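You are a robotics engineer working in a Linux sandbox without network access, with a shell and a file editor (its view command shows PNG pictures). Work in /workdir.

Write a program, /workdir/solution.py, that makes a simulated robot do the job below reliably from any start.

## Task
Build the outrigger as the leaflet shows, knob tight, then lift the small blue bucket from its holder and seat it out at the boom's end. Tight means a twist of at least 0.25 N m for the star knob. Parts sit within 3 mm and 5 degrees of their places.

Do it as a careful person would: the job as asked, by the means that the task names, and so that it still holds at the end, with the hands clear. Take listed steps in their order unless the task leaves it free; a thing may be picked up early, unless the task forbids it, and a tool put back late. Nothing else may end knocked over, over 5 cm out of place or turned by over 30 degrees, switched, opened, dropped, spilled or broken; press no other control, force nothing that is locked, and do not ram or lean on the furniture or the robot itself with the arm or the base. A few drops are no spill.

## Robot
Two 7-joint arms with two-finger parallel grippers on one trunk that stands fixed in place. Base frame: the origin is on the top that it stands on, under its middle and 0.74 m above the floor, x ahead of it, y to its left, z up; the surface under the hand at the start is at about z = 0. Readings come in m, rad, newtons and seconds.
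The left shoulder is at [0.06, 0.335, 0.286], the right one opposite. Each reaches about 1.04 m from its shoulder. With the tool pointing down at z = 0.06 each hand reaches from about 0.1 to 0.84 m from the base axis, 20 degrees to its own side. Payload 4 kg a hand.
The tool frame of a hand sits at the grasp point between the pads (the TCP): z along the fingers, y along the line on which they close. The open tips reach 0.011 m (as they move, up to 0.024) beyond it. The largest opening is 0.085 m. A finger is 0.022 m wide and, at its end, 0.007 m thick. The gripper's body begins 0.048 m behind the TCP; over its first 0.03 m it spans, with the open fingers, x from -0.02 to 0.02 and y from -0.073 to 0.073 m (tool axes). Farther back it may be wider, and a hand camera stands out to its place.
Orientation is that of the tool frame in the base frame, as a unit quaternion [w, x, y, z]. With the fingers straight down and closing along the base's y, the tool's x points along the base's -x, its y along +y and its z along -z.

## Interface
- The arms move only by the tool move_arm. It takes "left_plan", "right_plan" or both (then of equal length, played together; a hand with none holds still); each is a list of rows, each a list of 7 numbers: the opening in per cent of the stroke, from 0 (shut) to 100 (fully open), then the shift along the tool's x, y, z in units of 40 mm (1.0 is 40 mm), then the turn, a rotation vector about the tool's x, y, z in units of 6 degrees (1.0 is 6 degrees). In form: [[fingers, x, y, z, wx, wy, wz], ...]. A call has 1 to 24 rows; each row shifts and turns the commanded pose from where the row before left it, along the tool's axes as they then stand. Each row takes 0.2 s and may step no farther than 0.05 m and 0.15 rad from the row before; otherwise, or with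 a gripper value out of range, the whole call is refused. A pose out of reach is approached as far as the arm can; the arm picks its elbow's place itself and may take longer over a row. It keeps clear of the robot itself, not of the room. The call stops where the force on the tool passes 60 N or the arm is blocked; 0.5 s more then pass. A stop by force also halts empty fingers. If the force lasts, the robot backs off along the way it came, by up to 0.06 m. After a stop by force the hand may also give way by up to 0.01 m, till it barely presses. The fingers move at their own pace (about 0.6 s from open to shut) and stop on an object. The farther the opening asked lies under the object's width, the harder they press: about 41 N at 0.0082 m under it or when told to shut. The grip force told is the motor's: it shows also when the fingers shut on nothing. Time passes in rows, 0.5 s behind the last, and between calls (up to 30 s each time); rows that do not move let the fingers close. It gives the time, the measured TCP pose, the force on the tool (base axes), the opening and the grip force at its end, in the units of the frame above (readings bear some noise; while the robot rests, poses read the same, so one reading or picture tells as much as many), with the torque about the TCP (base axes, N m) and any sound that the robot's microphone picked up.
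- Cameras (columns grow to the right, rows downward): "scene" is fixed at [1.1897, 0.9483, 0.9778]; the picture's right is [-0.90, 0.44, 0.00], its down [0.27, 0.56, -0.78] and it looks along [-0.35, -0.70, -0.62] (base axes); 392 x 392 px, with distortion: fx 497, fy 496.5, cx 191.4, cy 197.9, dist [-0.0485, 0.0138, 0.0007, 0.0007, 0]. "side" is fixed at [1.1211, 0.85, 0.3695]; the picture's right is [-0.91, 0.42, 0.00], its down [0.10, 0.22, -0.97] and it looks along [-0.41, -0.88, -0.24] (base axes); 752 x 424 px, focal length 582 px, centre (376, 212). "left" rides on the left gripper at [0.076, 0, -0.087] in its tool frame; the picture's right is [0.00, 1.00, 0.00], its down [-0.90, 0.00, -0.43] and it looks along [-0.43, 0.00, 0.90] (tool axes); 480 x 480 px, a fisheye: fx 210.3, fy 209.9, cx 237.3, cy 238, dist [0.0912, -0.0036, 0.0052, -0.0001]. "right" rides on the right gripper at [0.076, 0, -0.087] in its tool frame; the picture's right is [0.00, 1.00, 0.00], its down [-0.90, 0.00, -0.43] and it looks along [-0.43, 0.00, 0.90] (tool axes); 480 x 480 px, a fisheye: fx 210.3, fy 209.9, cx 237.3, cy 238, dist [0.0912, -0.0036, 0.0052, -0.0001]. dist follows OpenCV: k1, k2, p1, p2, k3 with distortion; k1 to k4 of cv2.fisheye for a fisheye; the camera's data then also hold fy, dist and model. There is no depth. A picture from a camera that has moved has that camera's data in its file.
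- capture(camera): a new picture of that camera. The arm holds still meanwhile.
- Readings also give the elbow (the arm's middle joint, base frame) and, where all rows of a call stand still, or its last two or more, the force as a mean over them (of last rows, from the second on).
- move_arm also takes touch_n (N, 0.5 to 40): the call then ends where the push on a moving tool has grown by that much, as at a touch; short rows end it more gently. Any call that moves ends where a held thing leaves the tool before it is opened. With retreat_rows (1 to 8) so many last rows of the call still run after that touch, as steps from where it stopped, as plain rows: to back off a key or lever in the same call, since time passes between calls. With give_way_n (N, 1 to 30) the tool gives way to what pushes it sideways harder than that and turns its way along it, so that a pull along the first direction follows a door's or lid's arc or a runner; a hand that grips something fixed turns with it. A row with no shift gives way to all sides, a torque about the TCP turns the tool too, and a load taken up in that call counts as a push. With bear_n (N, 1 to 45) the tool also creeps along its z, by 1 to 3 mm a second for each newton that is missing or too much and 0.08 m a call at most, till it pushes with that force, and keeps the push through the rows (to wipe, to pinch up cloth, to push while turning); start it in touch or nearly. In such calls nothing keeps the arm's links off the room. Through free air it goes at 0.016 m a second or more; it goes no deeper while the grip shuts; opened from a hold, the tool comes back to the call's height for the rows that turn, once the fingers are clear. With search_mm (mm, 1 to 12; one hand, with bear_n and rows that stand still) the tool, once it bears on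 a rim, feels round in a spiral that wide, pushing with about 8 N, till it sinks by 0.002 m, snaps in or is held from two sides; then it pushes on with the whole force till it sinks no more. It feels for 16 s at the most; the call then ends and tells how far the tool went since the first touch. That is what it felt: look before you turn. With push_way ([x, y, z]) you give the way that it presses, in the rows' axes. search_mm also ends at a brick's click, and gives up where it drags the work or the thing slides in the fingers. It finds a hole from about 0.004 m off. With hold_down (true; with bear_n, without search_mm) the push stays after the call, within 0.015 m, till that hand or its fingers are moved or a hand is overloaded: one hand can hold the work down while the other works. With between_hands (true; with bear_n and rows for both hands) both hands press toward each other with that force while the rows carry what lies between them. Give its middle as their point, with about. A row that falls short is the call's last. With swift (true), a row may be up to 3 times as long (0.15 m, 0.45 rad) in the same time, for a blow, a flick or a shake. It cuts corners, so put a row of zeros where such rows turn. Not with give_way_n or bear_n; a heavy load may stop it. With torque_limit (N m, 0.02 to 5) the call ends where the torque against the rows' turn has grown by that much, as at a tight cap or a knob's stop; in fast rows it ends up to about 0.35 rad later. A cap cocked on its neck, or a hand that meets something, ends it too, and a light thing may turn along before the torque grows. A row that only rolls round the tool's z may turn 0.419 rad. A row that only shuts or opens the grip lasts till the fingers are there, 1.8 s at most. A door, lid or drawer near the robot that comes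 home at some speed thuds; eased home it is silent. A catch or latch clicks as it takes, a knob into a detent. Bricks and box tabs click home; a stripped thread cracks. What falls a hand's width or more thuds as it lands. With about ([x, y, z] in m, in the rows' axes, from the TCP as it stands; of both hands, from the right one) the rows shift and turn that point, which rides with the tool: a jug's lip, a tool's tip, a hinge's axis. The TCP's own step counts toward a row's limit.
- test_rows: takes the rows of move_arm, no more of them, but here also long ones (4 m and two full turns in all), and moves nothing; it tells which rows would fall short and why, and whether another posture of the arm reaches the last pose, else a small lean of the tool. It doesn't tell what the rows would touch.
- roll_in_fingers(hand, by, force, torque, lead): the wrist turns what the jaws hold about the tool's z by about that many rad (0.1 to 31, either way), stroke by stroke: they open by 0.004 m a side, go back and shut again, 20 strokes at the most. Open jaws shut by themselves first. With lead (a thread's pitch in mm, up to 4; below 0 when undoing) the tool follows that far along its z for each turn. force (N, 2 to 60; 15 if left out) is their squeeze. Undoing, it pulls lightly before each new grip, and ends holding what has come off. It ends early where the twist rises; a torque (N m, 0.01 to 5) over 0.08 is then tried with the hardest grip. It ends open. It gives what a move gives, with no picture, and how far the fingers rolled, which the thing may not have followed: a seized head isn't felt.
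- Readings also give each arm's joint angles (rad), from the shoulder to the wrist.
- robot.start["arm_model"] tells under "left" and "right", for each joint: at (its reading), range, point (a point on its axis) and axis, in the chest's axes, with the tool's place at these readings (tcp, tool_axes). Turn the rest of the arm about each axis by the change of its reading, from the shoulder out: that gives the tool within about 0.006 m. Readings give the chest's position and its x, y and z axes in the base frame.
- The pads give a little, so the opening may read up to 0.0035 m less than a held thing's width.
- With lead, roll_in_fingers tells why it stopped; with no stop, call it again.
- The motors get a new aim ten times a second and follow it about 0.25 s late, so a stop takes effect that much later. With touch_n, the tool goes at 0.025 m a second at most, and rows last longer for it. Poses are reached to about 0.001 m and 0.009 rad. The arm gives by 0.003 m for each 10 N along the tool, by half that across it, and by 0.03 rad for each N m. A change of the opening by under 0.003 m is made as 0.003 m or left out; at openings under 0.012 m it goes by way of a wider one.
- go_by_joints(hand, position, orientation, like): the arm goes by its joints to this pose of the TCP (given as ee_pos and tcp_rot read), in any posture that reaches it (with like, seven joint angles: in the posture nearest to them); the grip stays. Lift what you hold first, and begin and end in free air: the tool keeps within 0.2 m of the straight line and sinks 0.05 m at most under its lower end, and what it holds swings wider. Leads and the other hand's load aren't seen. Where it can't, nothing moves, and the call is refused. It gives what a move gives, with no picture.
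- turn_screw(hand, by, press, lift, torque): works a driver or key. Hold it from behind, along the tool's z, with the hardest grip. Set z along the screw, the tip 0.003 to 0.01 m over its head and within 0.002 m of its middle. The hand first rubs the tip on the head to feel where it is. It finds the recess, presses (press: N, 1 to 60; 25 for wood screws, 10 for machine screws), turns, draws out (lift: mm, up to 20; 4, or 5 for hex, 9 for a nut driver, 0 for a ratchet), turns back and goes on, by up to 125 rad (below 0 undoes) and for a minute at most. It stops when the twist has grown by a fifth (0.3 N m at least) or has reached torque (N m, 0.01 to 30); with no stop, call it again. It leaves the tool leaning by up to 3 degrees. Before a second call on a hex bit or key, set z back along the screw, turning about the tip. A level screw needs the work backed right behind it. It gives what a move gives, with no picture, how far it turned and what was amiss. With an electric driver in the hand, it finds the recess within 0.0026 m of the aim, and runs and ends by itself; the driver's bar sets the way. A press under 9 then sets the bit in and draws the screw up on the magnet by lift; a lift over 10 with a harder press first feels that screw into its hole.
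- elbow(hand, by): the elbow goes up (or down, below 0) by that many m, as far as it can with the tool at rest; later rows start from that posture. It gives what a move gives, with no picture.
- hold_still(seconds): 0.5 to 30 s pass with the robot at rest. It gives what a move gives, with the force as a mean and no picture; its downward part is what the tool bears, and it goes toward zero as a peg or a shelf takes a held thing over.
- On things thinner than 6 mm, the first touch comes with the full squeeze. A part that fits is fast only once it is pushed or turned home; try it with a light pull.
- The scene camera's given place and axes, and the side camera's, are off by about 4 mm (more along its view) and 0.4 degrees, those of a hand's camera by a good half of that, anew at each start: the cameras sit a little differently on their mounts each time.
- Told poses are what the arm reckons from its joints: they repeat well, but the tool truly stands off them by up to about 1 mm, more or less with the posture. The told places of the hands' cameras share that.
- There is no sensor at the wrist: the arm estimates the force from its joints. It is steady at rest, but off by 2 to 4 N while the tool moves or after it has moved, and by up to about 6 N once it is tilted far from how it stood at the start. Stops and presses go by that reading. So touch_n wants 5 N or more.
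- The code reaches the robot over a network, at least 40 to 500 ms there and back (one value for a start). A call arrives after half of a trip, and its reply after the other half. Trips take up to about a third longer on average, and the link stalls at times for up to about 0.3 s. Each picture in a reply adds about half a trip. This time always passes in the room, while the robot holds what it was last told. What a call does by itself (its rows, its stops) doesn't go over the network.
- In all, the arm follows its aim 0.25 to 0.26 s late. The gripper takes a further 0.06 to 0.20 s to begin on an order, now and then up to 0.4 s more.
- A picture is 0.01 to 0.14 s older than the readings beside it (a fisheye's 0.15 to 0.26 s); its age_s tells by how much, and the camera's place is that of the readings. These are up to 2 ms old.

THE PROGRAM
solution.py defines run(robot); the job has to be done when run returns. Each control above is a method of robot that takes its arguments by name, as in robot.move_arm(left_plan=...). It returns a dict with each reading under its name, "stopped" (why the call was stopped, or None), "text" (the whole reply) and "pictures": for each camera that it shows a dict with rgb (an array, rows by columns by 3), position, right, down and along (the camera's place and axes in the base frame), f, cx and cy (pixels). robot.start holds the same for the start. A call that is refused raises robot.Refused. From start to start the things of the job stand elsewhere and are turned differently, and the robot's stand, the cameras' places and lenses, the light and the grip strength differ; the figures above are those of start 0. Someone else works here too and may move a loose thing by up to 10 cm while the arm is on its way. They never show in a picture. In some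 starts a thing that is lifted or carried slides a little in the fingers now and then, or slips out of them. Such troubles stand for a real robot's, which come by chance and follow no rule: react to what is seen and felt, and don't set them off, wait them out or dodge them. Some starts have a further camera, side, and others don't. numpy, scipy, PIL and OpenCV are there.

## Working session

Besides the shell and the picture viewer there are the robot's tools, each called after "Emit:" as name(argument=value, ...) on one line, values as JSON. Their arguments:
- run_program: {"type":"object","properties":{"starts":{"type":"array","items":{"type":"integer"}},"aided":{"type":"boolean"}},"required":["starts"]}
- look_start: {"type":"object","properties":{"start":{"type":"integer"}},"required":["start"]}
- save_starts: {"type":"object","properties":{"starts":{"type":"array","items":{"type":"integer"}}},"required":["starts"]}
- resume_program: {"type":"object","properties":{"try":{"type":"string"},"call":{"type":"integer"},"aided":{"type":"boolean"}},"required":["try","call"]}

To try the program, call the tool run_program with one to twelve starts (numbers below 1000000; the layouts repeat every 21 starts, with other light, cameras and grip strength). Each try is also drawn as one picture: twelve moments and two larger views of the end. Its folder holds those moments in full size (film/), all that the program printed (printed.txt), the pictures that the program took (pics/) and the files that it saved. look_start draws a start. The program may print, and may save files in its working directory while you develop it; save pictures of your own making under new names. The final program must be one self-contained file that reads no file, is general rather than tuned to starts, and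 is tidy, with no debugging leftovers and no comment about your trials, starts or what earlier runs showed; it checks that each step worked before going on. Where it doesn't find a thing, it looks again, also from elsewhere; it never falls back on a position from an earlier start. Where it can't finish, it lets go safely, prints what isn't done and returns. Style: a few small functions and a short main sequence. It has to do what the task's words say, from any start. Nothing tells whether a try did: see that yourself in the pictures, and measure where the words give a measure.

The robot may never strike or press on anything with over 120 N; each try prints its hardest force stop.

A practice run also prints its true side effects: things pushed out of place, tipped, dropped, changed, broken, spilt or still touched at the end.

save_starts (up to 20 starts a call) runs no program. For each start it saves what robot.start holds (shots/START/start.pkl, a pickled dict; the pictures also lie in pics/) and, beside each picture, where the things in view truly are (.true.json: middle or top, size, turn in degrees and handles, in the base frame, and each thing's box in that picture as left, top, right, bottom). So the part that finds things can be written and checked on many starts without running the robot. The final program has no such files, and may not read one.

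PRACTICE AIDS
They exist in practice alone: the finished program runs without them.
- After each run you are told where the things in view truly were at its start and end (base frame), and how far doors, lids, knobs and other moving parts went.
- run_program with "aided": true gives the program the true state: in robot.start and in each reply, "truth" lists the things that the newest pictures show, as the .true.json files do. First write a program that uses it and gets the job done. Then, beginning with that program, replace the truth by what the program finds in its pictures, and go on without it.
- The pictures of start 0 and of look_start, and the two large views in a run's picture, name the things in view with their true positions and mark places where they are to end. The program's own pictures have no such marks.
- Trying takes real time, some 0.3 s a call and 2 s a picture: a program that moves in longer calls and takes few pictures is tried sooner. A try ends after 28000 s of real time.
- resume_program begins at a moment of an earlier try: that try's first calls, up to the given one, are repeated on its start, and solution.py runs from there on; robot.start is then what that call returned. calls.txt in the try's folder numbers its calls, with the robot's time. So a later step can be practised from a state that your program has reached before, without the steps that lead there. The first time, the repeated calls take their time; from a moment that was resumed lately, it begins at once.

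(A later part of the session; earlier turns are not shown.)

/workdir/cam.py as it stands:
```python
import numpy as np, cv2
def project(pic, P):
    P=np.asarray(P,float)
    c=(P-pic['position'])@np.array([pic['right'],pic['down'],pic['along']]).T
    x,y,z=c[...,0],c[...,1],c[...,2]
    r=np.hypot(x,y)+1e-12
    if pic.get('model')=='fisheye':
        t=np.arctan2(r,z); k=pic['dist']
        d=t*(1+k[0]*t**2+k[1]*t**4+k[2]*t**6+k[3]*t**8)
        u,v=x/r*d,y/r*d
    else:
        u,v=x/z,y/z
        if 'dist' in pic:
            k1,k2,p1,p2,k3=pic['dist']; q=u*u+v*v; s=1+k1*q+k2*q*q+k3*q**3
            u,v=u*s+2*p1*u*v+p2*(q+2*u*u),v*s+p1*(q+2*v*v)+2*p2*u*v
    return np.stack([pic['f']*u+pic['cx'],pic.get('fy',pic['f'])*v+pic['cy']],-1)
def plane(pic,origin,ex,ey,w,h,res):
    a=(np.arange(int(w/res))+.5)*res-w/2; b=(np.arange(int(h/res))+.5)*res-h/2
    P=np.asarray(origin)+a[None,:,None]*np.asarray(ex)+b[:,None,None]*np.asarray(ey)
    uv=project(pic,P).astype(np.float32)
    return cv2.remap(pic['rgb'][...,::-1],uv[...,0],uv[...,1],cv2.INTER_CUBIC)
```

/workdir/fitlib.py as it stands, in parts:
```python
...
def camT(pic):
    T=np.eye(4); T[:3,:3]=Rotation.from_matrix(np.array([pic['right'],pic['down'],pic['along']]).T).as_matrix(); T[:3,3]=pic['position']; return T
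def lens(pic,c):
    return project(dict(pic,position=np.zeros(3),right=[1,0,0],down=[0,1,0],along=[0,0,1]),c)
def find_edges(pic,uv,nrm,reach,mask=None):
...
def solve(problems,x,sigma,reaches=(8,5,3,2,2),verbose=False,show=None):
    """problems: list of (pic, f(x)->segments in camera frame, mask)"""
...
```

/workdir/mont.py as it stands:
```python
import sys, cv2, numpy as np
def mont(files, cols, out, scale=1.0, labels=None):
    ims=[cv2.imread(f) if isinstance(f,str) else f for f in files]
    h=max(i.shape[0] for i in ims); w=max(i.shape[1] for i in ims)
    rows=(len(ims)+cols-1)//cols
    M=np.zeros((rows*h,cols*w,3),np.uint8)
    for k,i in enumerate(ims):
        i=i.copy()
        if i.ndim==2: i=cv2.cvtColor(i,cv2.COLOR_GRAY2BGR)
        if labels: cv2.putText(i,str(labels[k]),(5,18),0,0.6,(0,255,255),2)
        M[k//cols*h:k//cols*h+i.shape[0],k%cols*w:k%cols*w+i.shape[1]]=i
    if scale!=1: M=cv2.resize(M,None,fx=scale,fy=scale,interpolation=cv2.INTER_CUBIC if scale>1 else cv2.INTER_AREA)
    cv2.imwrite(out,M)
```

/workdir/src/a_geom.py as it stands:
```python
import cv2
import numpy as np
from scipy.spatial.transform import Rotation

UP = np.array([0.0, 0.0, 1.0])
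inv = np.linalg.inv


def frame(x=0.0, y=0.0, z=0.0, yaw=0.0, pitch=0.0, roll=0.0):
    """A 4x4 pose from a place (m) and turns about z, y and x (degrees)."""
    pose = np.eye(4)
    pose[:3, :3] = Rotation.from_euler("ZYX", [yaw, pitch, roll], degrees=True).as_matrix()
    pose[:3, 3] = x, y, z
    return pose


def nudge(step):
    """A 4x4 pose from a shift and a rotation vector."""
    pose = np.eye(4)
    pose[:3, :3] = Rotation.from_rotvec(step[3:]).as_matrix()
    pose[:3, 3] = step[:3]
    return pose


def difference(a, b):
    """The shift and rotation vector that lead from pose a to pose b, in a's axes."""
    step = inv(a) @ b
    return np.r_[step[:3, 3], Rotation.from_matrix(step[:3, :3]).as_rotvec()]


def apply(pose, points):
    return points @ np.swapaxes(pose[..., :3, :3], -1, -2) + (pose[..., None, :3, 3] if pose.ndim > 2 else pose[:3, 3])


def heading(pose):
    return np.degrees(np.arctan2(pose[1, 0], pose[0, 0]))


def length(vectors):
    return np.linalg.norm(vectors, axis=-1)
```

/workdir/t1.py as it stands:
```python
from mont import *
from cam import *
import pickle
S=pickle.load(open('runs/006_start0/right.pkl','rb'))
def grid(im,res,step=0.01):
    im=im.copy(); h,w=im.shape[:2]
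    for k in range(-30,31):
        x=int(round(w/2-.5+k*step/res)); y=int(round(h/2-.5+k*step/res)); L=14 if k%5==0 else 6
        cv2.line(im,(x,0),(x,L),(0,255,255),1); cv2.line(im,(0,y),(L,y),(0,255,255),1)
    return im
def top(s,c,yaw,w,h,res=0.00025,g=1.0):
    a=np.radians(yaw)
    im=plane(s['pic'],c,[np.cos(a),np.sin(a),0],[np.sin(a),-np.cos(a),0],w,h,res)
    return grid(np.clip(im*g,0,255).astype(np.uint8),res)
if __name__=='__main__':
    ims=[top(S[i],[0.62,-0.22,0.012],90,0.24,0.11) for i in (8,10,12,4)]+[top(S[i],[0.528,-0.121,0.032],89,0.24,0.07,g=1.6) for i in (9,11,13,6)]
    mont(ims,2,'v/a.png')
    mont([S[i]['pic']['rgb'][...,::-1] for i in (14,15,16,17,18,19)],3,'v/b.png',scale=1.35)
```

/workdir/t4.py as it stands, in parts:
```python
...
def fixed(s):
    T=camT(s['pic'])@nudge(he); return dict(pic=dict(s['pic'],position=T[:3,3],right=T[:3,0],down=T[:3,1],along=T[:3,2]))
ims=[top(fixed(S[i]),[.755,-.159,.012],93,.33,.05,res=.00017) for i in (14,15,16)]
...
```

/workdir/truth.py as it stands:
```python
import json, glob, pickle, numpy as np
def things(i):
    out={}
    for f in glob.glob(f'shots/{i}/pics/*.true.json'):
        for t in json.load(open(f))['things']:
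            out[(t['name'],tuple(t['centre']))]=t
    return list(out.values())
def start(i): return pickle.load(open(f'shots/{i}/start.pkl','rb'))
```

View /workdir/v/a.png

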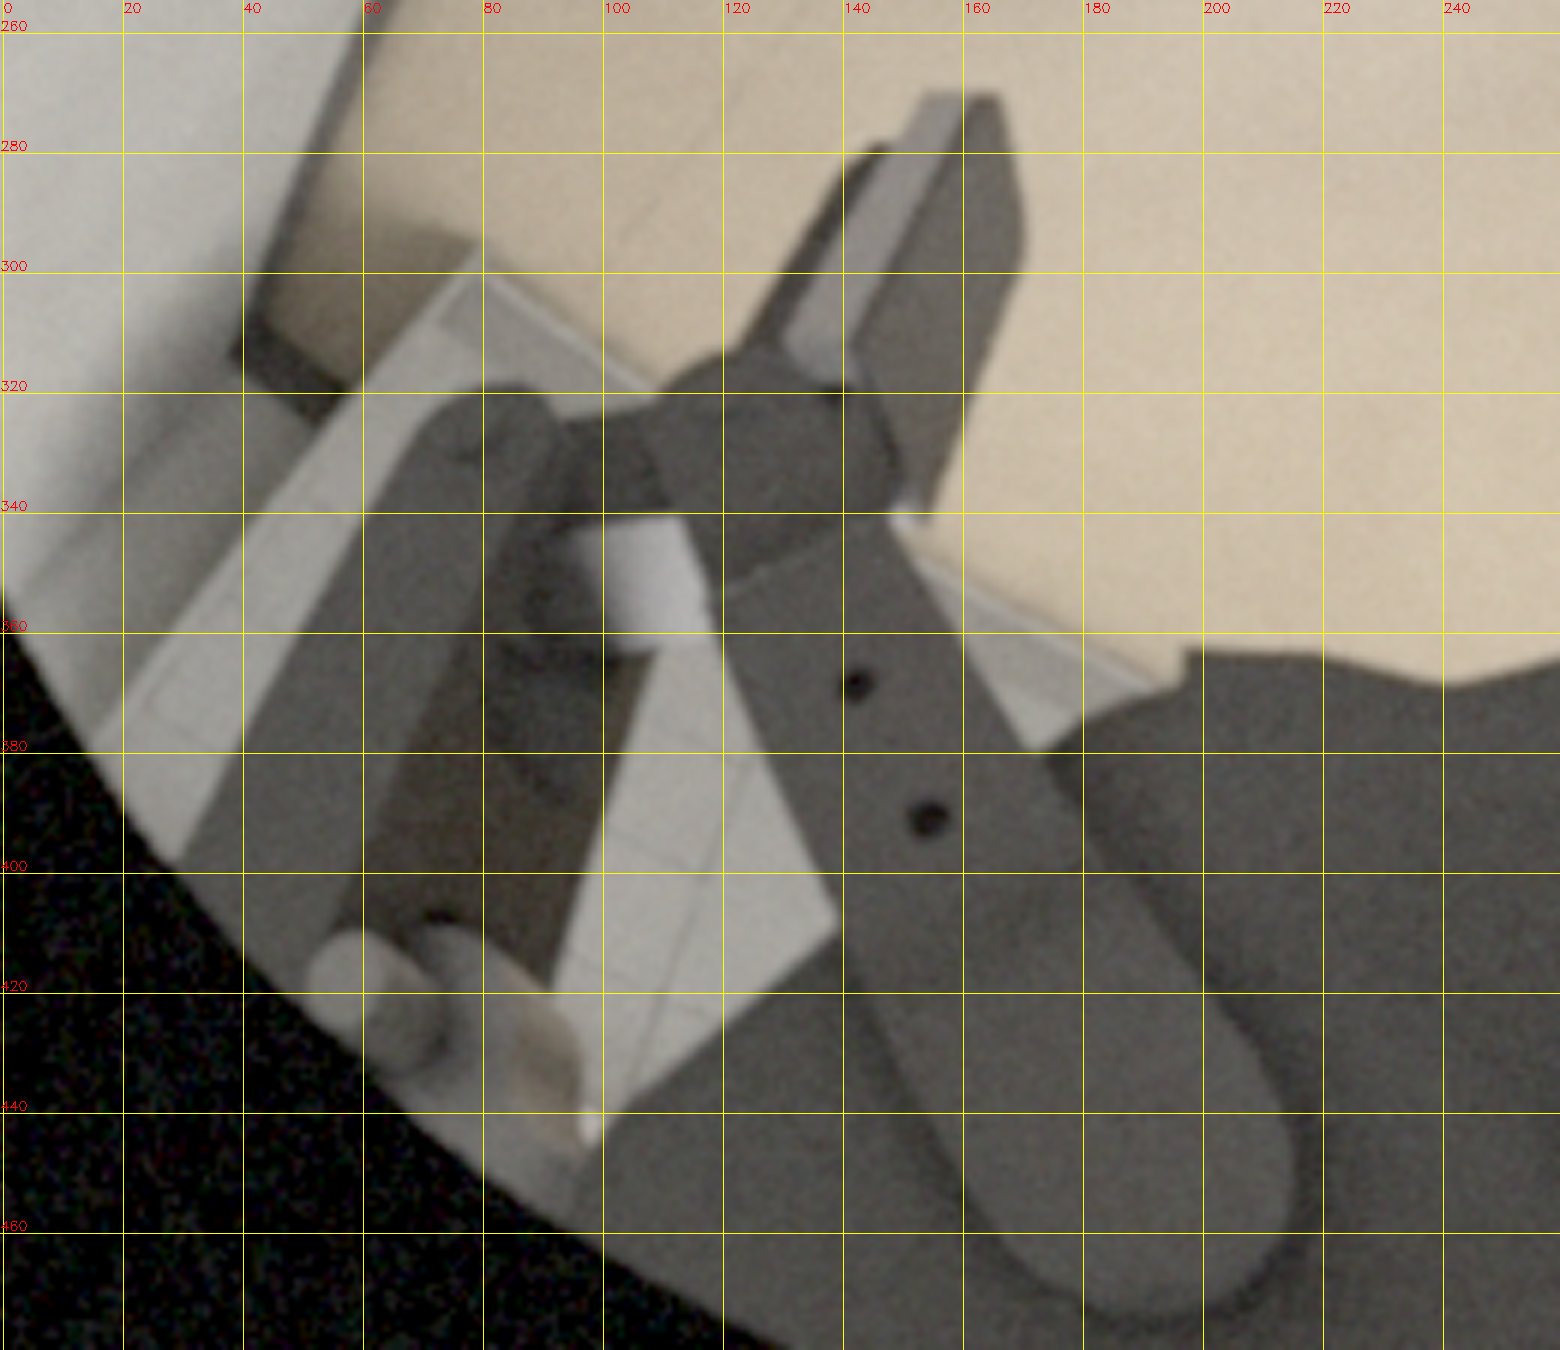

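```bash
cd /workdir; cat > t5.py <<'EOF'
from fitlib import *
from truth import *
from xlib import pose
np.set_printoptions(precision=2,suppress=True,linewidth=200)
for f in ('runs/006_start0/right.pkl','runs/007_start0/left.pkl'):
    A=[]
    for s in pickle.load(open(f,'rb')):
        T=np.eye(4); T[:3,3],T[:3,:3]=s['pose']; M=inv(T)@camT(s['pic'])
        A.append(np.r_[M[:3,3]*1000,Rotation.from_matrix(M[:3,:3]).as_euler('YXZ',degrees=True)])
    A=np.array(A); print(A.mean(0),A.std(0))
pic=start(5)['pictures']['right']
M0=frame(.0757,0,-.0867,0,-25.48)@frame(yaw=90)
def ray(pic,uv):
    x=(np.array(uv,float)-[pic['cx'],pic['cy']])/[pic['f'],pic['fy']]; d=length(x); t=d.copy(); k=pic['dist']
    for _ in range(10): t=d/(1+k[0]*t**2+k[1]*t**4+k[2]*t**6+k[3]*t**8)
    return np.c_[x/d[:,None]*np.sin(t)[:,None],np.cos(t)]
# straight silhouette edges of the left half: pixel ends (dark side on the right going a->b) and the x of the edge
E=[((155,270),(165,270),.011,.011),((167,273),(170,291),.008,-.008),((169.5,301),(156,337),-.011,-.011),((124,311),(139,285),.0075,.0075),
   ((34,390),(67,328),.0135,.0135),((149,343),(171,377),.0195,.0195),((138,404),(121,364),.0195,.0195),((92.5,417),(108,366),-.0135,-.0135),
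   ((199,363),(217,363.7),.02,.02),((222,364.3),(237,368),.03,.03),((103,440),(136,412),.02,.02)]
L=[]
for a,b,xa,xb in E:
    r=ray(pic,[a,b])@M0[:3,:3].T
    L.append(M0[:3,3]+r*((np.array([xa,xb])-M0[0,3])/r[:,0])[:,None])
L=np.array(L); print(L.reshape(-1,6)*1000); np.save('grip0.npy',L)
EOF
python3 t5.py
```

```text
[ 75.52   0.14 -87.17 -25.45  -0.02  89.99] [0.4  0.68 0.34 0.11 0.09 0.06]
[ 75.51  -0.34 -86.2  -25.5    0.08  90.03] [0.5  0.61 0.5  0.16 0.1  0.06]
[[ 11.   -46.1    7.33  11.   -40.22   7.61]
 [  8.   -39.98   9.01  -8.   -41.81  12.26]
 [-11.   -41.06   6.38 -11.   -41.04 -21.16]
 [  7.5  -52.44 -22.28   7.5  -52.78  -2.36]
 [ 13.5  -64.88 -69.16  13.5  -69.24 -41.4 ]
 [ 19.5  -28.21 -46.88  19.5  -18.25 -57.88]
 [ 19.5  -25.19 -66.85  19.5  -34.49 -55.8 ]
 [-13.5  -57.35 -64.64 -13.5  -60.89 -39.92]
 [ 20.   -10.95 -53.02  20.    -5.77 -53.02]
 [ 30.    -3.56 -59.2   30.    -0.07 -60.15]
 [ 20.   -30.79 -77.67  20.   -24.84 -69.19]]
```

```bash
cd /workdir; cat > t6.py <<'EOF'
from fitlib import *
from truth import *
from scipy.optimize import least_squares
from scipy.sparse import lil_matrix
np.set_printoptions(precision=2,suppress=True,linewidth=200)
M0=frame(.0757,0,-.0867,0,-25.48)@frame(yaw=90)
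L=np.load('grip0.npy')
# start from a model whose pads sit where they must
L[:3,:,1]-=0.0014
pics=[start(i)['pictures'][h] for i in range(40) for h in ('left','right')]
N=8
def samples(L):
    u=np.linspace(0,1,N+1)[None,:,None]; P=L[:,:1]*(1-u)+L[:,1:]*u
    S=np.stack([P[:,:-1],P[:,1:]],2).reshape(-1,2,3)
    return np.vstack([S,(S*[1,-1,1])[:,::-1]])
pic5=start(5)['pictures']['right']
L=np.load('grip0.npy')
def fitall(L,X,reaches):
    S=samples(L); out=[]
    for pic,x in zip(pics,X):
        f=lambda x: (lambda x: apply(inv(M0@nudge(x)),S))
        best=None
        for dx in ([0,0] ,[.002,0],[-.002,0],[0,.002],[0,-.002]) if len(reaches)>3 else ([0,0],):
            y,sd=solve([(pic,f,None)],x+np.r_[dx,0,0,0,0],[.01]*3+[.01]*3,reaches=reaches)
            o,w,_,_=meas(pic,y,S,2); sc=(w*np.exp(-o**2)).sum()
            if best is None or sc>best[0]: best=(sc,y)
        out.append(best[1])
    return np.array(out)
def meas(pic,x,S,reach):
    U=lens(pic,apply(inv(M0@nudge(x)),S)); uv=U.mean(1); d=U[:,1]-U[:,0]; n=d[:,::-1]*[1,-1]/length(d)[:,None]
    o,w=find_edges(pic,uv,n,reach); return o,w,uv+o[:,None]*n,n
# centre the hand-drawn half on the symmetry plane first
L[:,:,1]-=0.0012
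X=np.zeros((80,6))
for rnd,reaches in enumerate([(10,8,5,3),(10,8,5,3),(3,2),(2,2)]):
    X=fitall(L,X,reaches)
    S=samples(L); Ms=[meas(p,x,S,4 if rnd==0 else 2) for p,x in zip(pics,X)]
    L0=L.copy()
    def res(v):
        Lv=v[:L.size].reshape(L.shape)/1000; Xv=v[L.size:].reshape(-1,6)/1000; S=samples(Lv).mean(1); r=[]
        for p,x,(o,w,uv,n) in zip(pics,Xv,Ms): r.append(w*((lens(p,apply(inv(M0@nudge(x)),S))-uv)*n).sum(1)/0.15)
        d=L0[:,1]-L0[:,0]; d/=length(d)[:,None]
        r.append((Xv/np.array([.002]*3+[.004]*3)).ravel()*0.7)
        r.append(((Lv-L0)*d[:,None]).sum(2).ravel()/0.0001); r.append((Lv-L0).ravel()/0.005)
        r.append(np.r_[Lv[2,:,1]+.0426,Lv[2,:,0]+.011,Lv[1,:,1]+.0426,Lv[0,:,0]-.011]/0.00002)
        return np.concatenate(r)
    v0=np.r_[L.ravel(),X.ravel()]*1000; m=len(res(v0)); n=len(S)
    A=lil_matrix((m,len(v0))); A[:80*n,:L.size]=1; A[80*n+480:,:L.size]=1
    for k in range(80): A[k*n:(k+1)*n,L.size+6*k:L.size+6*k+6]=1; A[80*n+6*k:80*n+6*k+6,L.size+6*k:L.size+6*k+6]=1
    from scipy.optimize._numdiff import approx_derivative
    v=v0
    for it in range(5):
        r=res(v); J=approx_derivative(res,v,method='2-point',abs_step=1e-3,sparsity=A).tocsr()
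        w=np.ones(m); w[:80*n]=1/(1+(r[:80*n]/(2 if it>1 else 8))**2)
        Jw=J.multiply(w[:,None]).tocsr(); v=v-np.linalg.solve((J.T@Jw).toarray(),Jw.T@r)
    L=v[:L.size].reshape(L.shape)/1000; X=v[L.size:].reshape(-1,6)/1000
    e=abs(res(v)[:80*n].reshape(80,2,-1,N))*0.15
    print(rnd,'per edge',np.median(e,(0,1,3)),'worst pics',np.sort(np.median(e,(1,2,3)))[-5:])
    print(' mean',X.mean(0)*1000,'std',X.std(0)*1000)
print(L.reshape(-1,6)*1000); np.save('grip1.npy',L); np.save('gripX.npy',X); print(X[:6]*1000)
EOF
time python3 t6.py
```

```text
0 per edge [0.13 0.11 0.12 0.1  0.11 0.09 0.12 0.13 0.08 0.06 0.08] worst pics [0.15 0.15 0.16 0.17 0.18]
 mean [-0.08  0.5   0.82 -0.34  2.39 -0.66] std [1.37 1.25 2.72 3.01 3.78 5.74]
1 per edge [0.11 0.12 0.13 0.09 0.11 0.08 0.13 0.13 0.1  0.2  0.08] worst pics [0.17 0.17 0.17 0.19 0.19]
 mean [-0.19  0.77  0.32 -0.31  3.1  -1.18] std [1.74 1.19 2.72 2.96 9.53 9.84]
2 per edge [0.11 0.12 0.13 0.1  0.12 0.08 0.12 0.13 0.09 0.2  0.08] worst pics [0.15 0.17 0.17 0.18 0.21]
 mean [-0.2   0.76  0.33 -0.34  3.19 -1.14] std [1.74 1.19 2.72 2.75 9.99 9.45]
3 per edge [0.11 0.12 0.13 0.1  0.12 0.08 0.13 0.13 0.09 0.32 0.08] worst pics [0.17 0.17 0.18 0.19 0.21]
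 mean [-0.2   0.75  0.36 -0.33  3.2  -1.13] std [ 1.74  1.2   2.73  2.74 10.07  9.36]
[[ 11.   -47.37   7.3   11.   -41.47   6.98]
 [  8.67 -42.6   10.78  -8.24 -42.6   10.95]
 [-10.99 -42.62   6.38 -11.   -42.59 -21.16]
 [  6.37 -56.31 -22.35   6.54 -56.12  -2.41]
 [ 11.69 -70.14 -69.8   11.8  -73.64 -41.89]
 [ 16.53 -30.56 -47.78  16.4  -20.86 -59.11]
 [ 16.87 -28.39 -68.57  16.85 -37.76 -57.57]
 [-11.86 -58.72 -64.65 -11.18 -61.51 -39.82]
 [ 10.31 -12.24 -48.67   9.92  -7.   -48.54]
 [  9.51  -2.82 -49.81  10.56   1.96 -50.83]
 [  7.6  -37.29 -73.99   7.87 -31.11 -65.66]]
[[-2.64  0.01  1.41  0.68  0.55 -3.54]
 [-2.01  1.56  1.49 -3.46  0.31  1.54]
 [ 2.64  0.86 -1.28 -4.31 -0.76  1.65]
 [ 1.46  3.18 -1.38 -0.97 -0.42  7.48]
 [ 0.92  1.71 -1.24  0.72 -1.99 -1.32]
 [-0.12  0.71  2.78  3.58  6.36 -0.51]]
real	0m35.368s
user	0m33.900s
sys	0m0.790s
```

```bash
cd /workdir; python3 - <<'EOF'
import numpy as np
np.set_printoptions(precision=1,suppress=True,linewidth=200)
X=np.load('gripX.npy')*1000
print(np.median(X,0), 1.48*np.median(abs(X-np.median(X,0)),0))
for k,x in enumerate(X):
    if abs(x[:3]).max()>3.6 or abs(x[3:]).max()>10: print(k//2,'LR'[k%2],x)
EOF
```

```text
[-0.1  0.7  0.4 -0.7  2.5 -0.5] [1.2 1.2 2.7 2.3 2.6 2.6]
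3 L [ 0.2  1.  -4.1 -0.   2.6  0.3]
6 L [ 1.1  1.5  5.3 -0.9  0.8  2.6]
8 R [-0.2  0.7 -4.6  2.6  2.7  0.5]
9 L [-3.8  0.2 -1.7  3.   3.7 -3.2]
10 L [ 1.4  0.6  4.5 -0.7  2.  -0.6]
11 L [-1.2  0.7 -6.  -2.2  2.1 -1.2]
17 L [-2.3  1.9 -6.6  0.3 -3.1  0.4]
18 R [ -9.8  -0.3   3.6   0.5  90.  -81.6]
20 L [-0.  -0.4  3.7 -2.   0.3 -1. ]
23 L [ 0.7  1.7  4.5  4.1 -0.5 -2.1]
27 L [-1.6  0.5  6.7 -2.3  4.3  1.5]
32 L [-2.1  0.9  5.  -1.2 -2.4 -3.8]
34 R [ 0.4  0.3 -3.7  5.   4.6  5.5]
35 L [ 0.2  2.1  4.9 -3.8  4.2  0.8]
36 R [-0.3  1.4  6.6  1.1  6.1 -0.5]
38 L [ 1.3 -1.1 -4.4  2.5  5.1 -1.8]
```

```bash
cd /workdir; sed -i "s/pic\['f'\]\*u+pic\['cx'\],pic.get('fy',pic\['f'\])\*v+pic\['cy'\]/pic['f']*u+pic['cx']-.5,pic.get('fy',pic['f'])*v+pic['cy']-.5/" cam.py
python3 - <<'EOF'
s=open('t6.py').read()
s=s.replace("L=np.load('grip0.npy')\ndef fitall","L=np.load('grip1.npy')[[0,1,2,3,4,5,6,7,8,10]]\ndef fitall")
s=s.replace("L[:,:,1]-=0.0012\nX=np.zeros((80,6))","X=np.load('gripX.npy'); X[37]=[0,0,.005,0,0,0]")
s=s.replace("[(10,8,5,3),(10,8,5,3),(3,2),(2,2)]","[(4,3,3,2),(3,2),(2,2)]")
s=s.replace("np.array([.002]*3+[.004]*3)).ravel()*0.7","np.array([.0012,.0012,.0027]+[.0025]*3)).ravel()")
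s=s.replace("r.append(np.r_[Lv[2,:,1]","r.append(Xv.mean(0)/np.array([.0012,.0012,.0027]+[.0025]*3)*9)\n        r.append(np.r_[Lv[2,:,1]")
s=s.replace("A[80*n+480:,:L.size]=1","A[80*n+480:,:L.size]=1")
s=s.replace("r.append(Xv.mean(0)/np.array([.0012,.0012,.0027]+[.0025]*3)*9)\n        ","")
s=s.replace("np.save('grip1.npy',L); np.save('gripX.npy',X)","np.save('grip2.npy',L); np.save('gripX2.npy',X)")
open('t6.py','w').write(s)
EOF
time python3 t6.py; cat he0_right.npy >/dev/null; python3 t4.py | head -11
```

```text
0 per edge [0.12 0.12 0.13 0.1  0.09 0.09 0.11 0.14 0.09 0.08] worst pics [0.15 0.15 0.17 0.18 0.19]
 mean [-0.09  0.35  0.82 -0.12  0.19  0.23] std [1.37 1.21 2.85 2.66 2.39 2.37]
1 per edge [0.12 0.12 0.12 0.1  0.09 0.08 0.11 0.13 0.09 0.08] worst pics [0.16 0.17 0.17 0.18 0.18]
 mean [-0.09  0.35  0.82 -0.13  0.19  0.22] std [1.37 1.21 2.84 2.65 2.41 2.39]
2 per edge [0.12 0.12 0.13 0.1  0.09 0.09 0.12 0.14 0.09 0.07] worst pics [0.15 0.16 0.17 0.17 0.18]
 mean [-0.08  0.35  0.83 -0.13  0.17  0.23] std [1.37 1.21 2.85 2.64 2.4  2.38]
[[ 11.   -47.34   7.73  11.   -41.44   7.41]
 [  8.67 -42.6   11.21  -8.23 -42.6   11.37]
 [-10.99 -42.61   6.38 -11.   -42.61 -21.16]
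 [  6.86 -55.95 -22.36   6.96 -55.79  -2.42]
 [ 12.31 -69.54 -69.72  12.02 -73.42 -41.86]
 [ 16.68 -30.34 -47.59  16.6  -20.63 -58.92]
 [ 17.21 -28.14 -68.35  17.19 -37.51 -57.35]
 [-11.43 -58.44 -64.63 -11.37 -61.61 -39.83]
 [ 10.5  -12.24 -48.26  10.26  -6.99 -48.22]
 [  8.05 -37.36 -73.95   8.19 -31.24 -65.58]]
[[-2.68 -0.43  1.82  0.82 -1.34 -3.52]
 [-2.03  1.12  1.89 -3.18 -1.73  1.75]
 [ 2.61  0.43 -0.89 -3.82 -2.66  2.13]
 [ 1.45  2.74 -0.97 -0.79 -2.31  8.06]
 [ 0.9   1.26 -0.84  0.94 -3.99 -1.  ]
 [-0.14  0.23  3.16  3.3   4.39 -0.16]]
   n 204 med|e| 0.13 mean 0.06;   n 204 med|e| 0.28 mean 0.03;   n 183 med|e| 0.28 mean 0.01;   n 160 med|e| 0.28 mean 0.14;   n 188 med|e| 0.25 mean 0.08;   n 162 med|e| 0.21 mean 0.07;   n 183 med|e| 0.32 mean 0.01;   n 118 med|e| 2.11 mean -0.98;   n 197 med|e| 0.16 mean -0.06;
handeye [-0.55  0.87  1.89] [-0.13 -0.57  0.24] riser [ 0.51  0.14 -0.21] -0.28941021501360287
4 [0.06 0.18 0.03] [ 0.25 -0.11 -0.39]
6 [ 0.2  -0.2  -0.19] [-0.39 -0.17 -0.32]
7 [ 0.41  0.13 -0.7 ] [ 0.44 -0.13 -0.28]
8 [ 0.71  0.61 -0.12] [ 0.44 -0.32 -0.24]
9 [ 0.84  0.19 -0.11] [ 0.08 -0.39 -0.26]
10 [ 0.67  0.45 -0.6 ] [ 0.56 -0.04 -0.59]
11 [ 0.59  0.62 -0.29] [ 0.49 -0.04 -0.42]
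12 [ 0.32 -1.86 -1.14] [-0.3   0.38 -0.47]
13 [0.61 0.17 0.13] [-0.11  0.1  -0.33]
real	0m18.838s
user	0m17.611s
sys	0m0.706s
```

```bash
cd /workdir; cat > src/b_shapes.py <<'EOF'
def polygon(corners, z, step=0.003):
    """Points all round a polygon at height z."""
    corners = np.array(corners, float)
    sides = [np.linspace(a, b, max(1, round(length(b - a) / step)), endpoint=False)
             for a, b in zip(corners, np.roll(corners, -1, 0))]
    return np.insert(np.vstack(sides), 2, z, axis=1)


def rectangle(x, y, long, wide, z):
    return polygon(np.array([(-1, -1), (1, -1), (1, 1), (-1, 1)]) * (long / 2, wide / 2) + (x, y), z)


def circle(x, y, radius, z, count=24):
    angle = np.arange(count) * 2 * np.pi / count
    return np.c_[x + radius * np.cos(angle), y + radius * np.sin(angle), np.full(count, z)]


def prism(top, foot=0.0):
    return top, top * (1, 1, 0) + foot * UP


def segments(loop):
    return np.stack([loop, np.roll(loop, -1, 0)], 1)


def silhouette(top, bottom, eye):
    """The outline of a solid with these two rims, as short segments."""
    facing = (np.cross(bottom - top, np.roll(top, -1, 0) - top) * (eye - top)).sum(1) > 0
    above, below = eye[2] > top[0, 2], eye[2] < bottom[0, 2]
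    lines = [segments(top)[facing != above][:, ::1 if above else -1],
             segments(bottom)[facing != below][:, ::-1 if below else 1]]
    for k in np.flatnonzero(facing != np.roll(facing, 1)):
        side = segments(np.linspace(top[k], bottom[k], int(length(top[k] - bottom[k]) / 0.003) + 2))[:-1]
        lines.append(side if facing[k] else side[:, ::-1])
    return np.vstack(lines)


class Shape:
    """A rigid thing: its solids (top rim, bottom rim), and the edges that show in pictures.

    Each edge is a solid or a flat loop, with a tint: the mix of red, green and blue that is
    larger inside it than outside (all zero: any change of colour counts)."""

    def __init__(self, solids, edges):
        self.solids, self.edges = solids, edges

    def outline(self, eye):
        lines = [silhouette(*edge, eye) if isinstance(edge, tuple) else segments(edge) for edge, _ in self.edges]
        return np.vstack(lines), np.repeat([tint for _, tint in self.edges], [len(line) for line in lines], 0)


ANY, DARK, PALE = (0, 0, 0), (-0.7, -0.5, -0.3), (0, 0.4, 0.9)
RED, YELLOW, BLUE = (1.2, -1.2, 0), (0.5, 0.5, -1), (-0.8, 0, 0.8)
PIN_RADIUS = 0.0745
PINS = [(PIN_RADIUS, 0), (0, PIN_RADIUS), (-PIN_RADIUS, 0), (0, -PIN_RADIUS)]


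def make_shapes():
    """The things of the job, each with its origin in the middle of its underside."""
    plate = prism(rectangle(0, 0, 0.219, 0.083, 0.012))
    studs = [prism(circle(-0.045, 0, 0.004, 0.079)), prism(circle(0.045, 0, 0.004, 0.0595))]
    riser = prism(rectangle(0, 0, 0.19, 0.036, 0.032))
    boom = prism(rectangle(0, 0, 0.31, 0.034, 0.012))
    lobes = 0.0182 + 0.0018 * np.cos(np.arange(48) * np.pi / 4)
    knob = prism(circle(0, 0, lobes, 0.018, 48))
    arm = np.array([(0.0247, -0.012, 0), (0.077, -0.012, 0), (0.0827, -0.0097, 0), (0.085, -0.004, 0), (0.085, 0.004, 0),
                    (0.0827, 0.0097, 0), (0.077, 0.012, 0), (0.0247, 0.012, 0), (0.0195, 0.0195, 0)])
    cross = prism(polygon(np.vstack([apply(frame(yaw=yaw), arm)[:, :2] for yaw in (0, 90, 180, 270)]), 0.014))
    sleeve = prism(circle(0, 0, 0.008, 0.058))
    bucket = circle(0, 0, 0.0745, 0.136, 96), circle(0, 0, 0.056, 0, 96)
    return {
        "plate": Shape([plate, *studs], [(plate[0], PALE), (rectangle(0.02, -0.0305, 0.07, 0.0155, 0.012), YELLOW)]),
        "riser": Shape([riser], [(riser, DARK)] + [(circle(x, 0, 0.0045, 0.032), DARK) for x in (-0.045, 0.045)]),
        "boom": Shape([boom, prism(rectangle(0.135, 0, 0.016, 0.016, 0.025))],
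                      [(boom[0], ANY)] + [(circle(x, 0, 0.0045, 0.012), DARK) for x in (-0.115, -0.025)]),
        "knob": Shape([knob], [(knob, RED), (circle(0, 0, 0.004, 0.018), DARK)]),
        "cross": Shape([cross] + [prism(circle(x, y, 0.003, 0.048, 8)) for x, y in PINS],
                       [(cross, RED), (rectangle(0, 0, 0.0166, 0.0166, 0.014), DARK)]),
        "sleeve": Shape([sleeve], [(sleeve, DARK), (circle(0, 0, 0.0036, 0.058, 12), DARK)]),
        "bucket": Shape([bucket], [(bucket, BLUE)]),
    }


SHAPES = make_shapes()

# Straight edges of the open gripper's outline in its own camera (tool frame, mm; one half).
JAW_EDGES = np.array([
    [11.0, -47.34, 7.73, 11.0, -41.44, 7.41], [8.67, -42.6, 11.21, -8.23, -42.6, 11.37],
    [-11.0, -42.6, 6.38, -11.0, -42.6, -21.16], [6.86, -55.95, -22.36, 6.96, -55.79, -2.42],
    [12.31, -69.54, -69.72, 12.02, -73.42, -41.86], [16.68, -30.34, -47.59, 16.6, -20.63, -58.92],
    [17.21, -28.14, -68.35, 17.19, -37.51, -57.35], [-11.43, -58.44, -64.63, -11.37, -61.61, -39.83],
    [10.5, -12.24, -48.26, 10.26, -6.99, -48.22], [8.05, -37.36, -73.95, 8.19, -31.24, -65.58]]) / 1000
CAMERA_MOUNT = frame(0.0757, 0, -0.0867, pitch=-25.48) @ frame(yaw=90)


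class Jaws:
    def outline(self, eye):
        half = np.vstack([segments(np.linspace(edge[3:], edge[:3], 9))[:-1] for edge in JAW_EDGES])
        lines = np.vstack([half, half[:, ::-1] * (1, -1, 1)])
        return lines, np.tile(DARK, (len(lines), 1))


def tip_reach(width):
    """How far the finger tips stand out beyond the TCP at this opening."""
    return np.sqrt(0.057 ** 2 - (width / 2 - 0.0056) ** 2) - 0.0325


def finger_boxes(width):
    """Boxes (half x, y from, y to, z from, z to) round one half of the gripper, in the tool frame."""
    tip, y = tip_reach(width), width / 2
    return [(0.011, y, y + 0.007, tip - 0.008, tip), (0.011, y, y + 0.0135, tip - 0.038, tip - 0.008),
            (0.018, max(y - 0.008, 0), y + 0.03, tip - 0.056, tip - 0.036),
            (0.02, 0, 0.064 + width / 8, -0.1, min(tip - 0.056, -0.046))]
EOF
cat > src/c_view.py <<'EOF'
class View:
    """A picture with the pose of its camera and a mask of what is hidden in it."""

    def __init__(self, picture, pose=None):
        self.picture = picture
        self.rgb = cv2.GaussianBlur(picture["rgb"].astype(np.float32), (0, 0), 0.6)
        self.pose = pose
        if pose is None:
            self.pose = np.eye(4)
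            self.pose[:3] = np.array([picture[key] for key in ("right", "down", "along", "position")]).T
        self.clear = np.ones(self.rgb.shape[:2], np.float32)
        if picture.get("model") == "fisheye":
            rows, columns = np.indices(self.clear.shape)
            self.clear[np.hypot(columns - picture["cx"], rows - picture["cy"]) > 258] = 0

    def pixels(self, points):
        picture = self.picture
        x, y, z = np.moveaxis(apply(inv(self.pose), points), -1, 0)
        off = np.hypot(x, y) + 1e-9
        angle = np.arctan2(off, z)
        k = picture.get("dist", np.zeros(4))
        if picture.get("model") == "fisheye":
            radius = angle * np.polyval([*k[::-1], 1], angle ** 2)
        else:
            slope = np.tan(np.minimum(angle, 0.9))
            radius = slope * np.polyval([k[1], k[0], 1], slope ** 2)
        return np.stack([picture["f"] * x / off * radius + picture["cx"] - 0.5,
                         picture.get("fy", picture["f"]) * y / off * radius + picture["cy"] - 0.5], -1)

    def hide(self, points):
        """Masks the convex body with these points on its edges."""
        hull = cv2.convexHull(self.pixels(points).clip(-2000, 2000).astype(np.int32))
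        cv2.fillConvexPoly(self.clear, hull, 0)
        cv2.polylines(self.clear, [hull], True, 0, 3)

    def hide_gripper(self, tool, width):
        for half, y0, y1, z0, z1 in finger_boxes(width):
            for side in (-1, 1):
                rim = rectangle(0, side * (y0 + y1) / 2, 2 * half, y1 - y0, z1)
                self.hide(apply(tool, np.vstack(prism(rim, z0))))


def sample(image, pixels, how=cv2.INTER_LINEAR):
    pixels = np.atleast_3d(pixels) if pixels.ndim > 2 else pixels[None]
    return cv2.remap(image, pixels.astype(np.float32), None, how)


def edge_offsets(view, where, outward, tint, reach):
    """How many pixels outward of each point the picture's edge lies, and how clear it is (0 to 1)."""
    steps = np.arange(-reach - 1, reach + 1.1, 0.25)
    line = where[:, None] + steps[:, None] * outward[:, None]
    across = outward[:, None, ::-1] * (1, -1)
    colours = sum(sample(view.rgb, line + k * across, cv2.INTER_CUBIC) for k in (-1, 0, 1)) / 3
    change = colours[:, :-4] - colours[:, 4:]
    strength = np.where(tint.any(1)[:, None], (change * tint[:, None]).sum(2), length(change))
    before, here, after = strength[:, :-2], strength[:, 1:-1], strength[:, 2:]
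    peaks = np.where((here >= before) & (here > after), here, 0)
    best = np.arange(len(where)), np.argmax(np.minimum(peaks, 60) * np.exp(-(steps[3:-3] / reach) ** 2), 1)
    fine = 0.125 * (before - after)[best] / np.minimum((before - 2 * here + after)[best], -1e-3)
    return steps[3:-3][best[1]] + fine.clip(-0.25, 0.25), ((peaks[best] - 3) / 12).clip(0, 1)


def fit(view, shape, pose, spread, reaches=(6, 4, 2.5, 1.5)):
    """Lays a shape's edges on those of a picture, from a pose known to within spread (m, rad).

    Gives the pose and the share of the outline in view that was found there."""
    step, spread = np.zeros(6), np.array(spread, float)
    for reach in reaches:
        now = pose @ nudge(step)
        lines, tint = shape.outline(apply(inv(now), view.pose[:3, 3]))
        ends = view.pixels(apply(now, lines))
        shown = sample(view.clear, ends.mean(1))[0] > 0.99
        if shown.sum() < 10:
            return pose, 0.0
        lines, tint, ends = lines[shown], tint[shown], ends[shown]
        where, along = ends.mean(1), ends[:, 1] - ends[:, 0]
        outward = along[:, ::-1] * (-1, 1) / (length(along)[:, None] + 1e-9)
        offset, clarity = edge_offsets(view, where, outward, tint, reach)
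        moved = [view.pixels(apply(pose @ nudge(step + 1e-5 * axis), lines)).mean(1) for axis in np.eye(6)]
        slopes = ((moved - where) * outward).sum(2).T / 1e-5
        change = np.zeros(6)
        for tolerance in np.array([1, 0.5, 0.3, 0.2, 0.2]) * reach:
            weight = 4 * clarity / (1 + ((offset - slopes @ change) / tolerance) ** 2)
            change = np.linalg.solve(slopes.T @ (slopes * weight[:, None]) + np.diag(spread ** -2),
                                     slopes.T @ (weight * offset) - step / spread ** 2)
        step += change
    return pose @ nudge(step), np.mean((clarity > 0.1) & (abs(offset - slopes @ change) < 0.7))


def camera_mount(picture):
    """Where a hand's camera truly sits in the tool frame, from the open jaws in its picture."""
    view = View(picture, np.eye(4))
    tries = [fit(view, Jaws(), inv(CAMERA_MOUNT @ frame(z=z)), [0.003] * 6, (9, 6, 4, 2.5, 1.5))
             for z in (-0.004, 0, 0.004)]
    tool, share = max(tries, key=lambda found: found[1])
    return inv(tool), share
EOF
cat > dev.py <<'EOF'
import pickle, sys, time, glob
for f in sorted(glob.glob('/workdir/src/[a-c]_*.py')): exec(compile(open(f).read(), f, 'exec'))
np.set_printoptions(precision=2,suppress=True,linewidth=200)
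def draw(view, items, scale=3, crop=None, gamma=0.8):
    im=(255*(view.picture['rgb'][...,::-1]/255.)**gamma).astype(np.uint8)
    im=im.copy(); edge=cv2.morphologyEx((view.clear>0).astype(np.uint8),cv2.MORPH_GRADIENT,np.ones((2,2)))>0
    im[edge]=(im[edge]*0.5+[100,0,100]).astype(np.uint8)
    im=cv2.resize(im,None,fx=scale,fy=scale,interpolation=cv2.INTER_CUBIC)
    for shape,pose in items:
        lines,_=shape.outline(apply(inv(pose),view.pose[:3,3]))
        for p in view.pixels(apply(pose,lines)).mean(1):
            cv2.circle(im,tuple(np.round(((p+.5)*scale-.5)*8).clip(-1e5,1e5).astype(int).tolist()),8,(0,255,0),-1,cv2.LINE_AA,3)
    if crop: im=im[crop[1]*scale:crop[3]*scale,crop[0]*scale:crop[2]*scale]
    return im
def mm(d): return np.r_[d[:3]*1000,np.degrees(d[3:])]
def P(T): return mm(difference(np.eye(4),T))
EOF
cat > t7.py <<'EOF'
from dev import *
from truth import *
from mont import mont
X=np.load('gripX2.npy'); k=0; D=[]; sh=[]
t=time.time()
for i in range(40):
    for h in ('left','right'):
        M,s=camera_mount(start(i)['pictures'][h]); D.append(mm(difference(CAMERA_MOUNT@nudge(X[k]),M))); sh.append(s); k+=1
D=np.array(D); print(D.mean(0),D.std(0),abs(D).max(0),np.sort(sh)[:5],np.mean(sh),time.time()-t)
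def view(s,M):
    T=np.eye(4); T[:3,3],T[:3,:3]=s['pose']; v=View(s['pic'],T@M); v.hide_gripper(T,s['width']); return v
S=pickle.load(open('runs/006_start0/right.pkl','rb')); L=pickle.load(open('runs/007_start0/left.pkl','rb'))
A=np.array([mm(difference(CAMERA_MOUNT,camera_mount(s['pic'])[0])) for s in S]); print('same camera',A.mean(0),A.std(0))
MR=camera_mount(start(0)['pictures']['right'])[0]; ML=camera_mount(start(0)['pictures']['left'])[0]
ims=[]
for name,T0,shots,M in [('plate',frame(.6075,-.2205,0,90),[S[i] for i in (2,4,7,8,10,12)],MR),('riser',frame(.528,-.121,0,89.3),[S[i] for i in (4,6,7,8,9,11,12,13)],MR),
   ('boom',frame(.755,-.159,0,92.6),S[14:17],MR),('knob',frame(.773,-.427,0,-78),[S[17],S[19]],MR),('bucket',frame(.596,-.473,.014,93),S[18:21]+[S[1]],MR),
   ('cross',frame(.529,.314,0,21),L[0:6:2],ML),('sleeve',frame(.708,.253,0),L[1:6:2],ML)]:
    for s in shots:
        v=view(s,M)
        T,q=fit(v,SHAPES[name],T0,[.005,.005,.0001,1e-4,1e-4,.05]); T2,q2=fit(v,SHAPES[name],T,[.005]*3+[.02]*3)
        print(name,mm(difference(T0,T))[[0,1,5]],round(q,2),mm(difference(T0,T2)),round(q2,2))
        if s is shots[0] and name not in ('riser',): ims.append(draw(v,[(SHAPES[name],T)],2,(80,20,400,340)))
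mont(ims,3,'v/a.png')
EOF
python3 t7.py
```

```text
[-0.    0.01 -0.01  0.01 -0.   -0.  ] [0.03 0.06 0.03 0.05 0.01 0.01] [0.09 0.16 0.11 0.15 0.04 0.07] [0.77 0.78 0.79 0.8  0.8 ] 0.8479600342336513 4.844339609146118
same camera [-2.05  1.19  1.87 -0.13 -0.08  0.09] [0.01 0.04 0.02 0.04 0.01 0.01]
plate [1.08 1.99 0.07] 0.99 [ 1.1   1.97 -0.02 -0.73  0.19  0.09] 0.96
plate [0.88 2.8  0.03] 0.74 [ 1.1   2.87 -1.23  0.17 -0.02  0.1 ] 0.85
plate [ 1.14  1.59 -0.01] 0.88 [ 1.29  2.03 -1.36  0.75 -0.15 -0.07] 1.0
plate [1.03 1.88 0.18] 0.85 [ 1.39  2.29 -1.37  0.83  0.35  0.24] 0.99
plate [ 0.51  2.64 -0.03] 0.82 [ 0.85  2.81 -1.94  0.46 -0.32 -0.02] 0.98
plate [ 0.95  1.47 -0.01] 0.78 [ 1.18  1.3  -1.72 -0.82  0.07  0.03] 0.82
riser [0.57 1.   0.3 ] 0.99 [ 0.59  1.16 -0.23  0.43  0.16  0.36] 1.0
riser [0.59 0.06 0.32] 1.0 [ 0.6  -0.07  0.29 -0.31  0.28  0.4 ] 1.0
riser [0.85 0.03 0.24] 1.0 [ 1.07  0.77 -1.17  0.41  0.14  0.26] 0.99
riser [0.55 0.64 0.39] 0.98 [ 0.73  1.3  -0.86  0.68  0.08  0.35] 0.99
riser [1.29 0.43 0.32] 0.95 [ 1.26  0.59 -0.65  0.16  0.07  0.31] 0.96
riser [0.97 1.   0.17] 0.89 [ 0.8   1.06 -0.71  0.18  0.05  0.16] 0.92
riser [ 0.07 -1.08  0.26] 0.85 [ 0.54 -0.83 -1.24 -0.15  0.01  0.24] 0.9
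riser [0.98 0.05 0.32] 0.83 [ 0.97 -0.09 -0.48 -0.18 -0.16  0.34] 0.83
boom [ 1.63 -0.68  0.06] 0.96 [ 1.44 -0.25  0.85 -0.7  -0.25  0.28] 0.97
boom [ 1.13 -0.75  0.02] 0.97 [ 0.81 -0.72  0.21 -0.3  -0.16  0.16] 0.96
boom [ 1.41 -0.93 -0.06] 0.97 [ 1.27 -1.1  -0.14 -0.24 -0.17  0.13] 0.98
knob [-0.87  0.11  1.92] 0.59 [-1.25 -0.23  0.43 -0.16  1.09  2.12] 0.65
knob [-0.52  0.93  0.58] 0.66 [-0.84  0.53  1.03  0.25  0.2   0.66] 0.67
bucket [-3.33 -1.09  0.  ] 0.22 [ 0.78  1.11  8.53 -0.38  0.29  0.  ] 1.0
bucket [-2.23  2.51  0.  ] 0.2 [ 5.98 -3.19  8.88 -0.03 -0.02  0.  ] 0.98
bucket [ 1.38 -0.2   0.12] 0.35 [0.7  2.4  4.65 4.73 0.15 0.21] 0.46
bucket [-1.39  2.26  0.57] 0.36 [ 0.87 -2.1   2.95 -2.89  1.68  0.6 ] 0.5
cross [0.3  0.64 0.09] 0.8 [ 0.52  0.6  -1.26  0.02 -0.41  0.11] 0.85
cross [0.03 1.34 0.05] 0.79 [ 0.07  1.51 -1.12  0.39  0.04  0.05] 0.81
cross [-0.47  0.72  0.04] 0.9 [-0.64  0.79 -1.04  0.09  0.34  0.06] 0.92
sleeve [-0.7   0.08 -0.22] 0.95 [ 0.28  0.38 -1.78  0.07  0.   -0.36] 0.93
sleeve [-0.61  0.35  2.39] 1.0 [-0.49  1.24 -1.46  0.14  0.06  2.46] 1.0
sleeve [-1.02  0.2   1.  ] 1.0 [-1.44  0.25 -1.46 -0.1   0.12  1.02] 1.0
```

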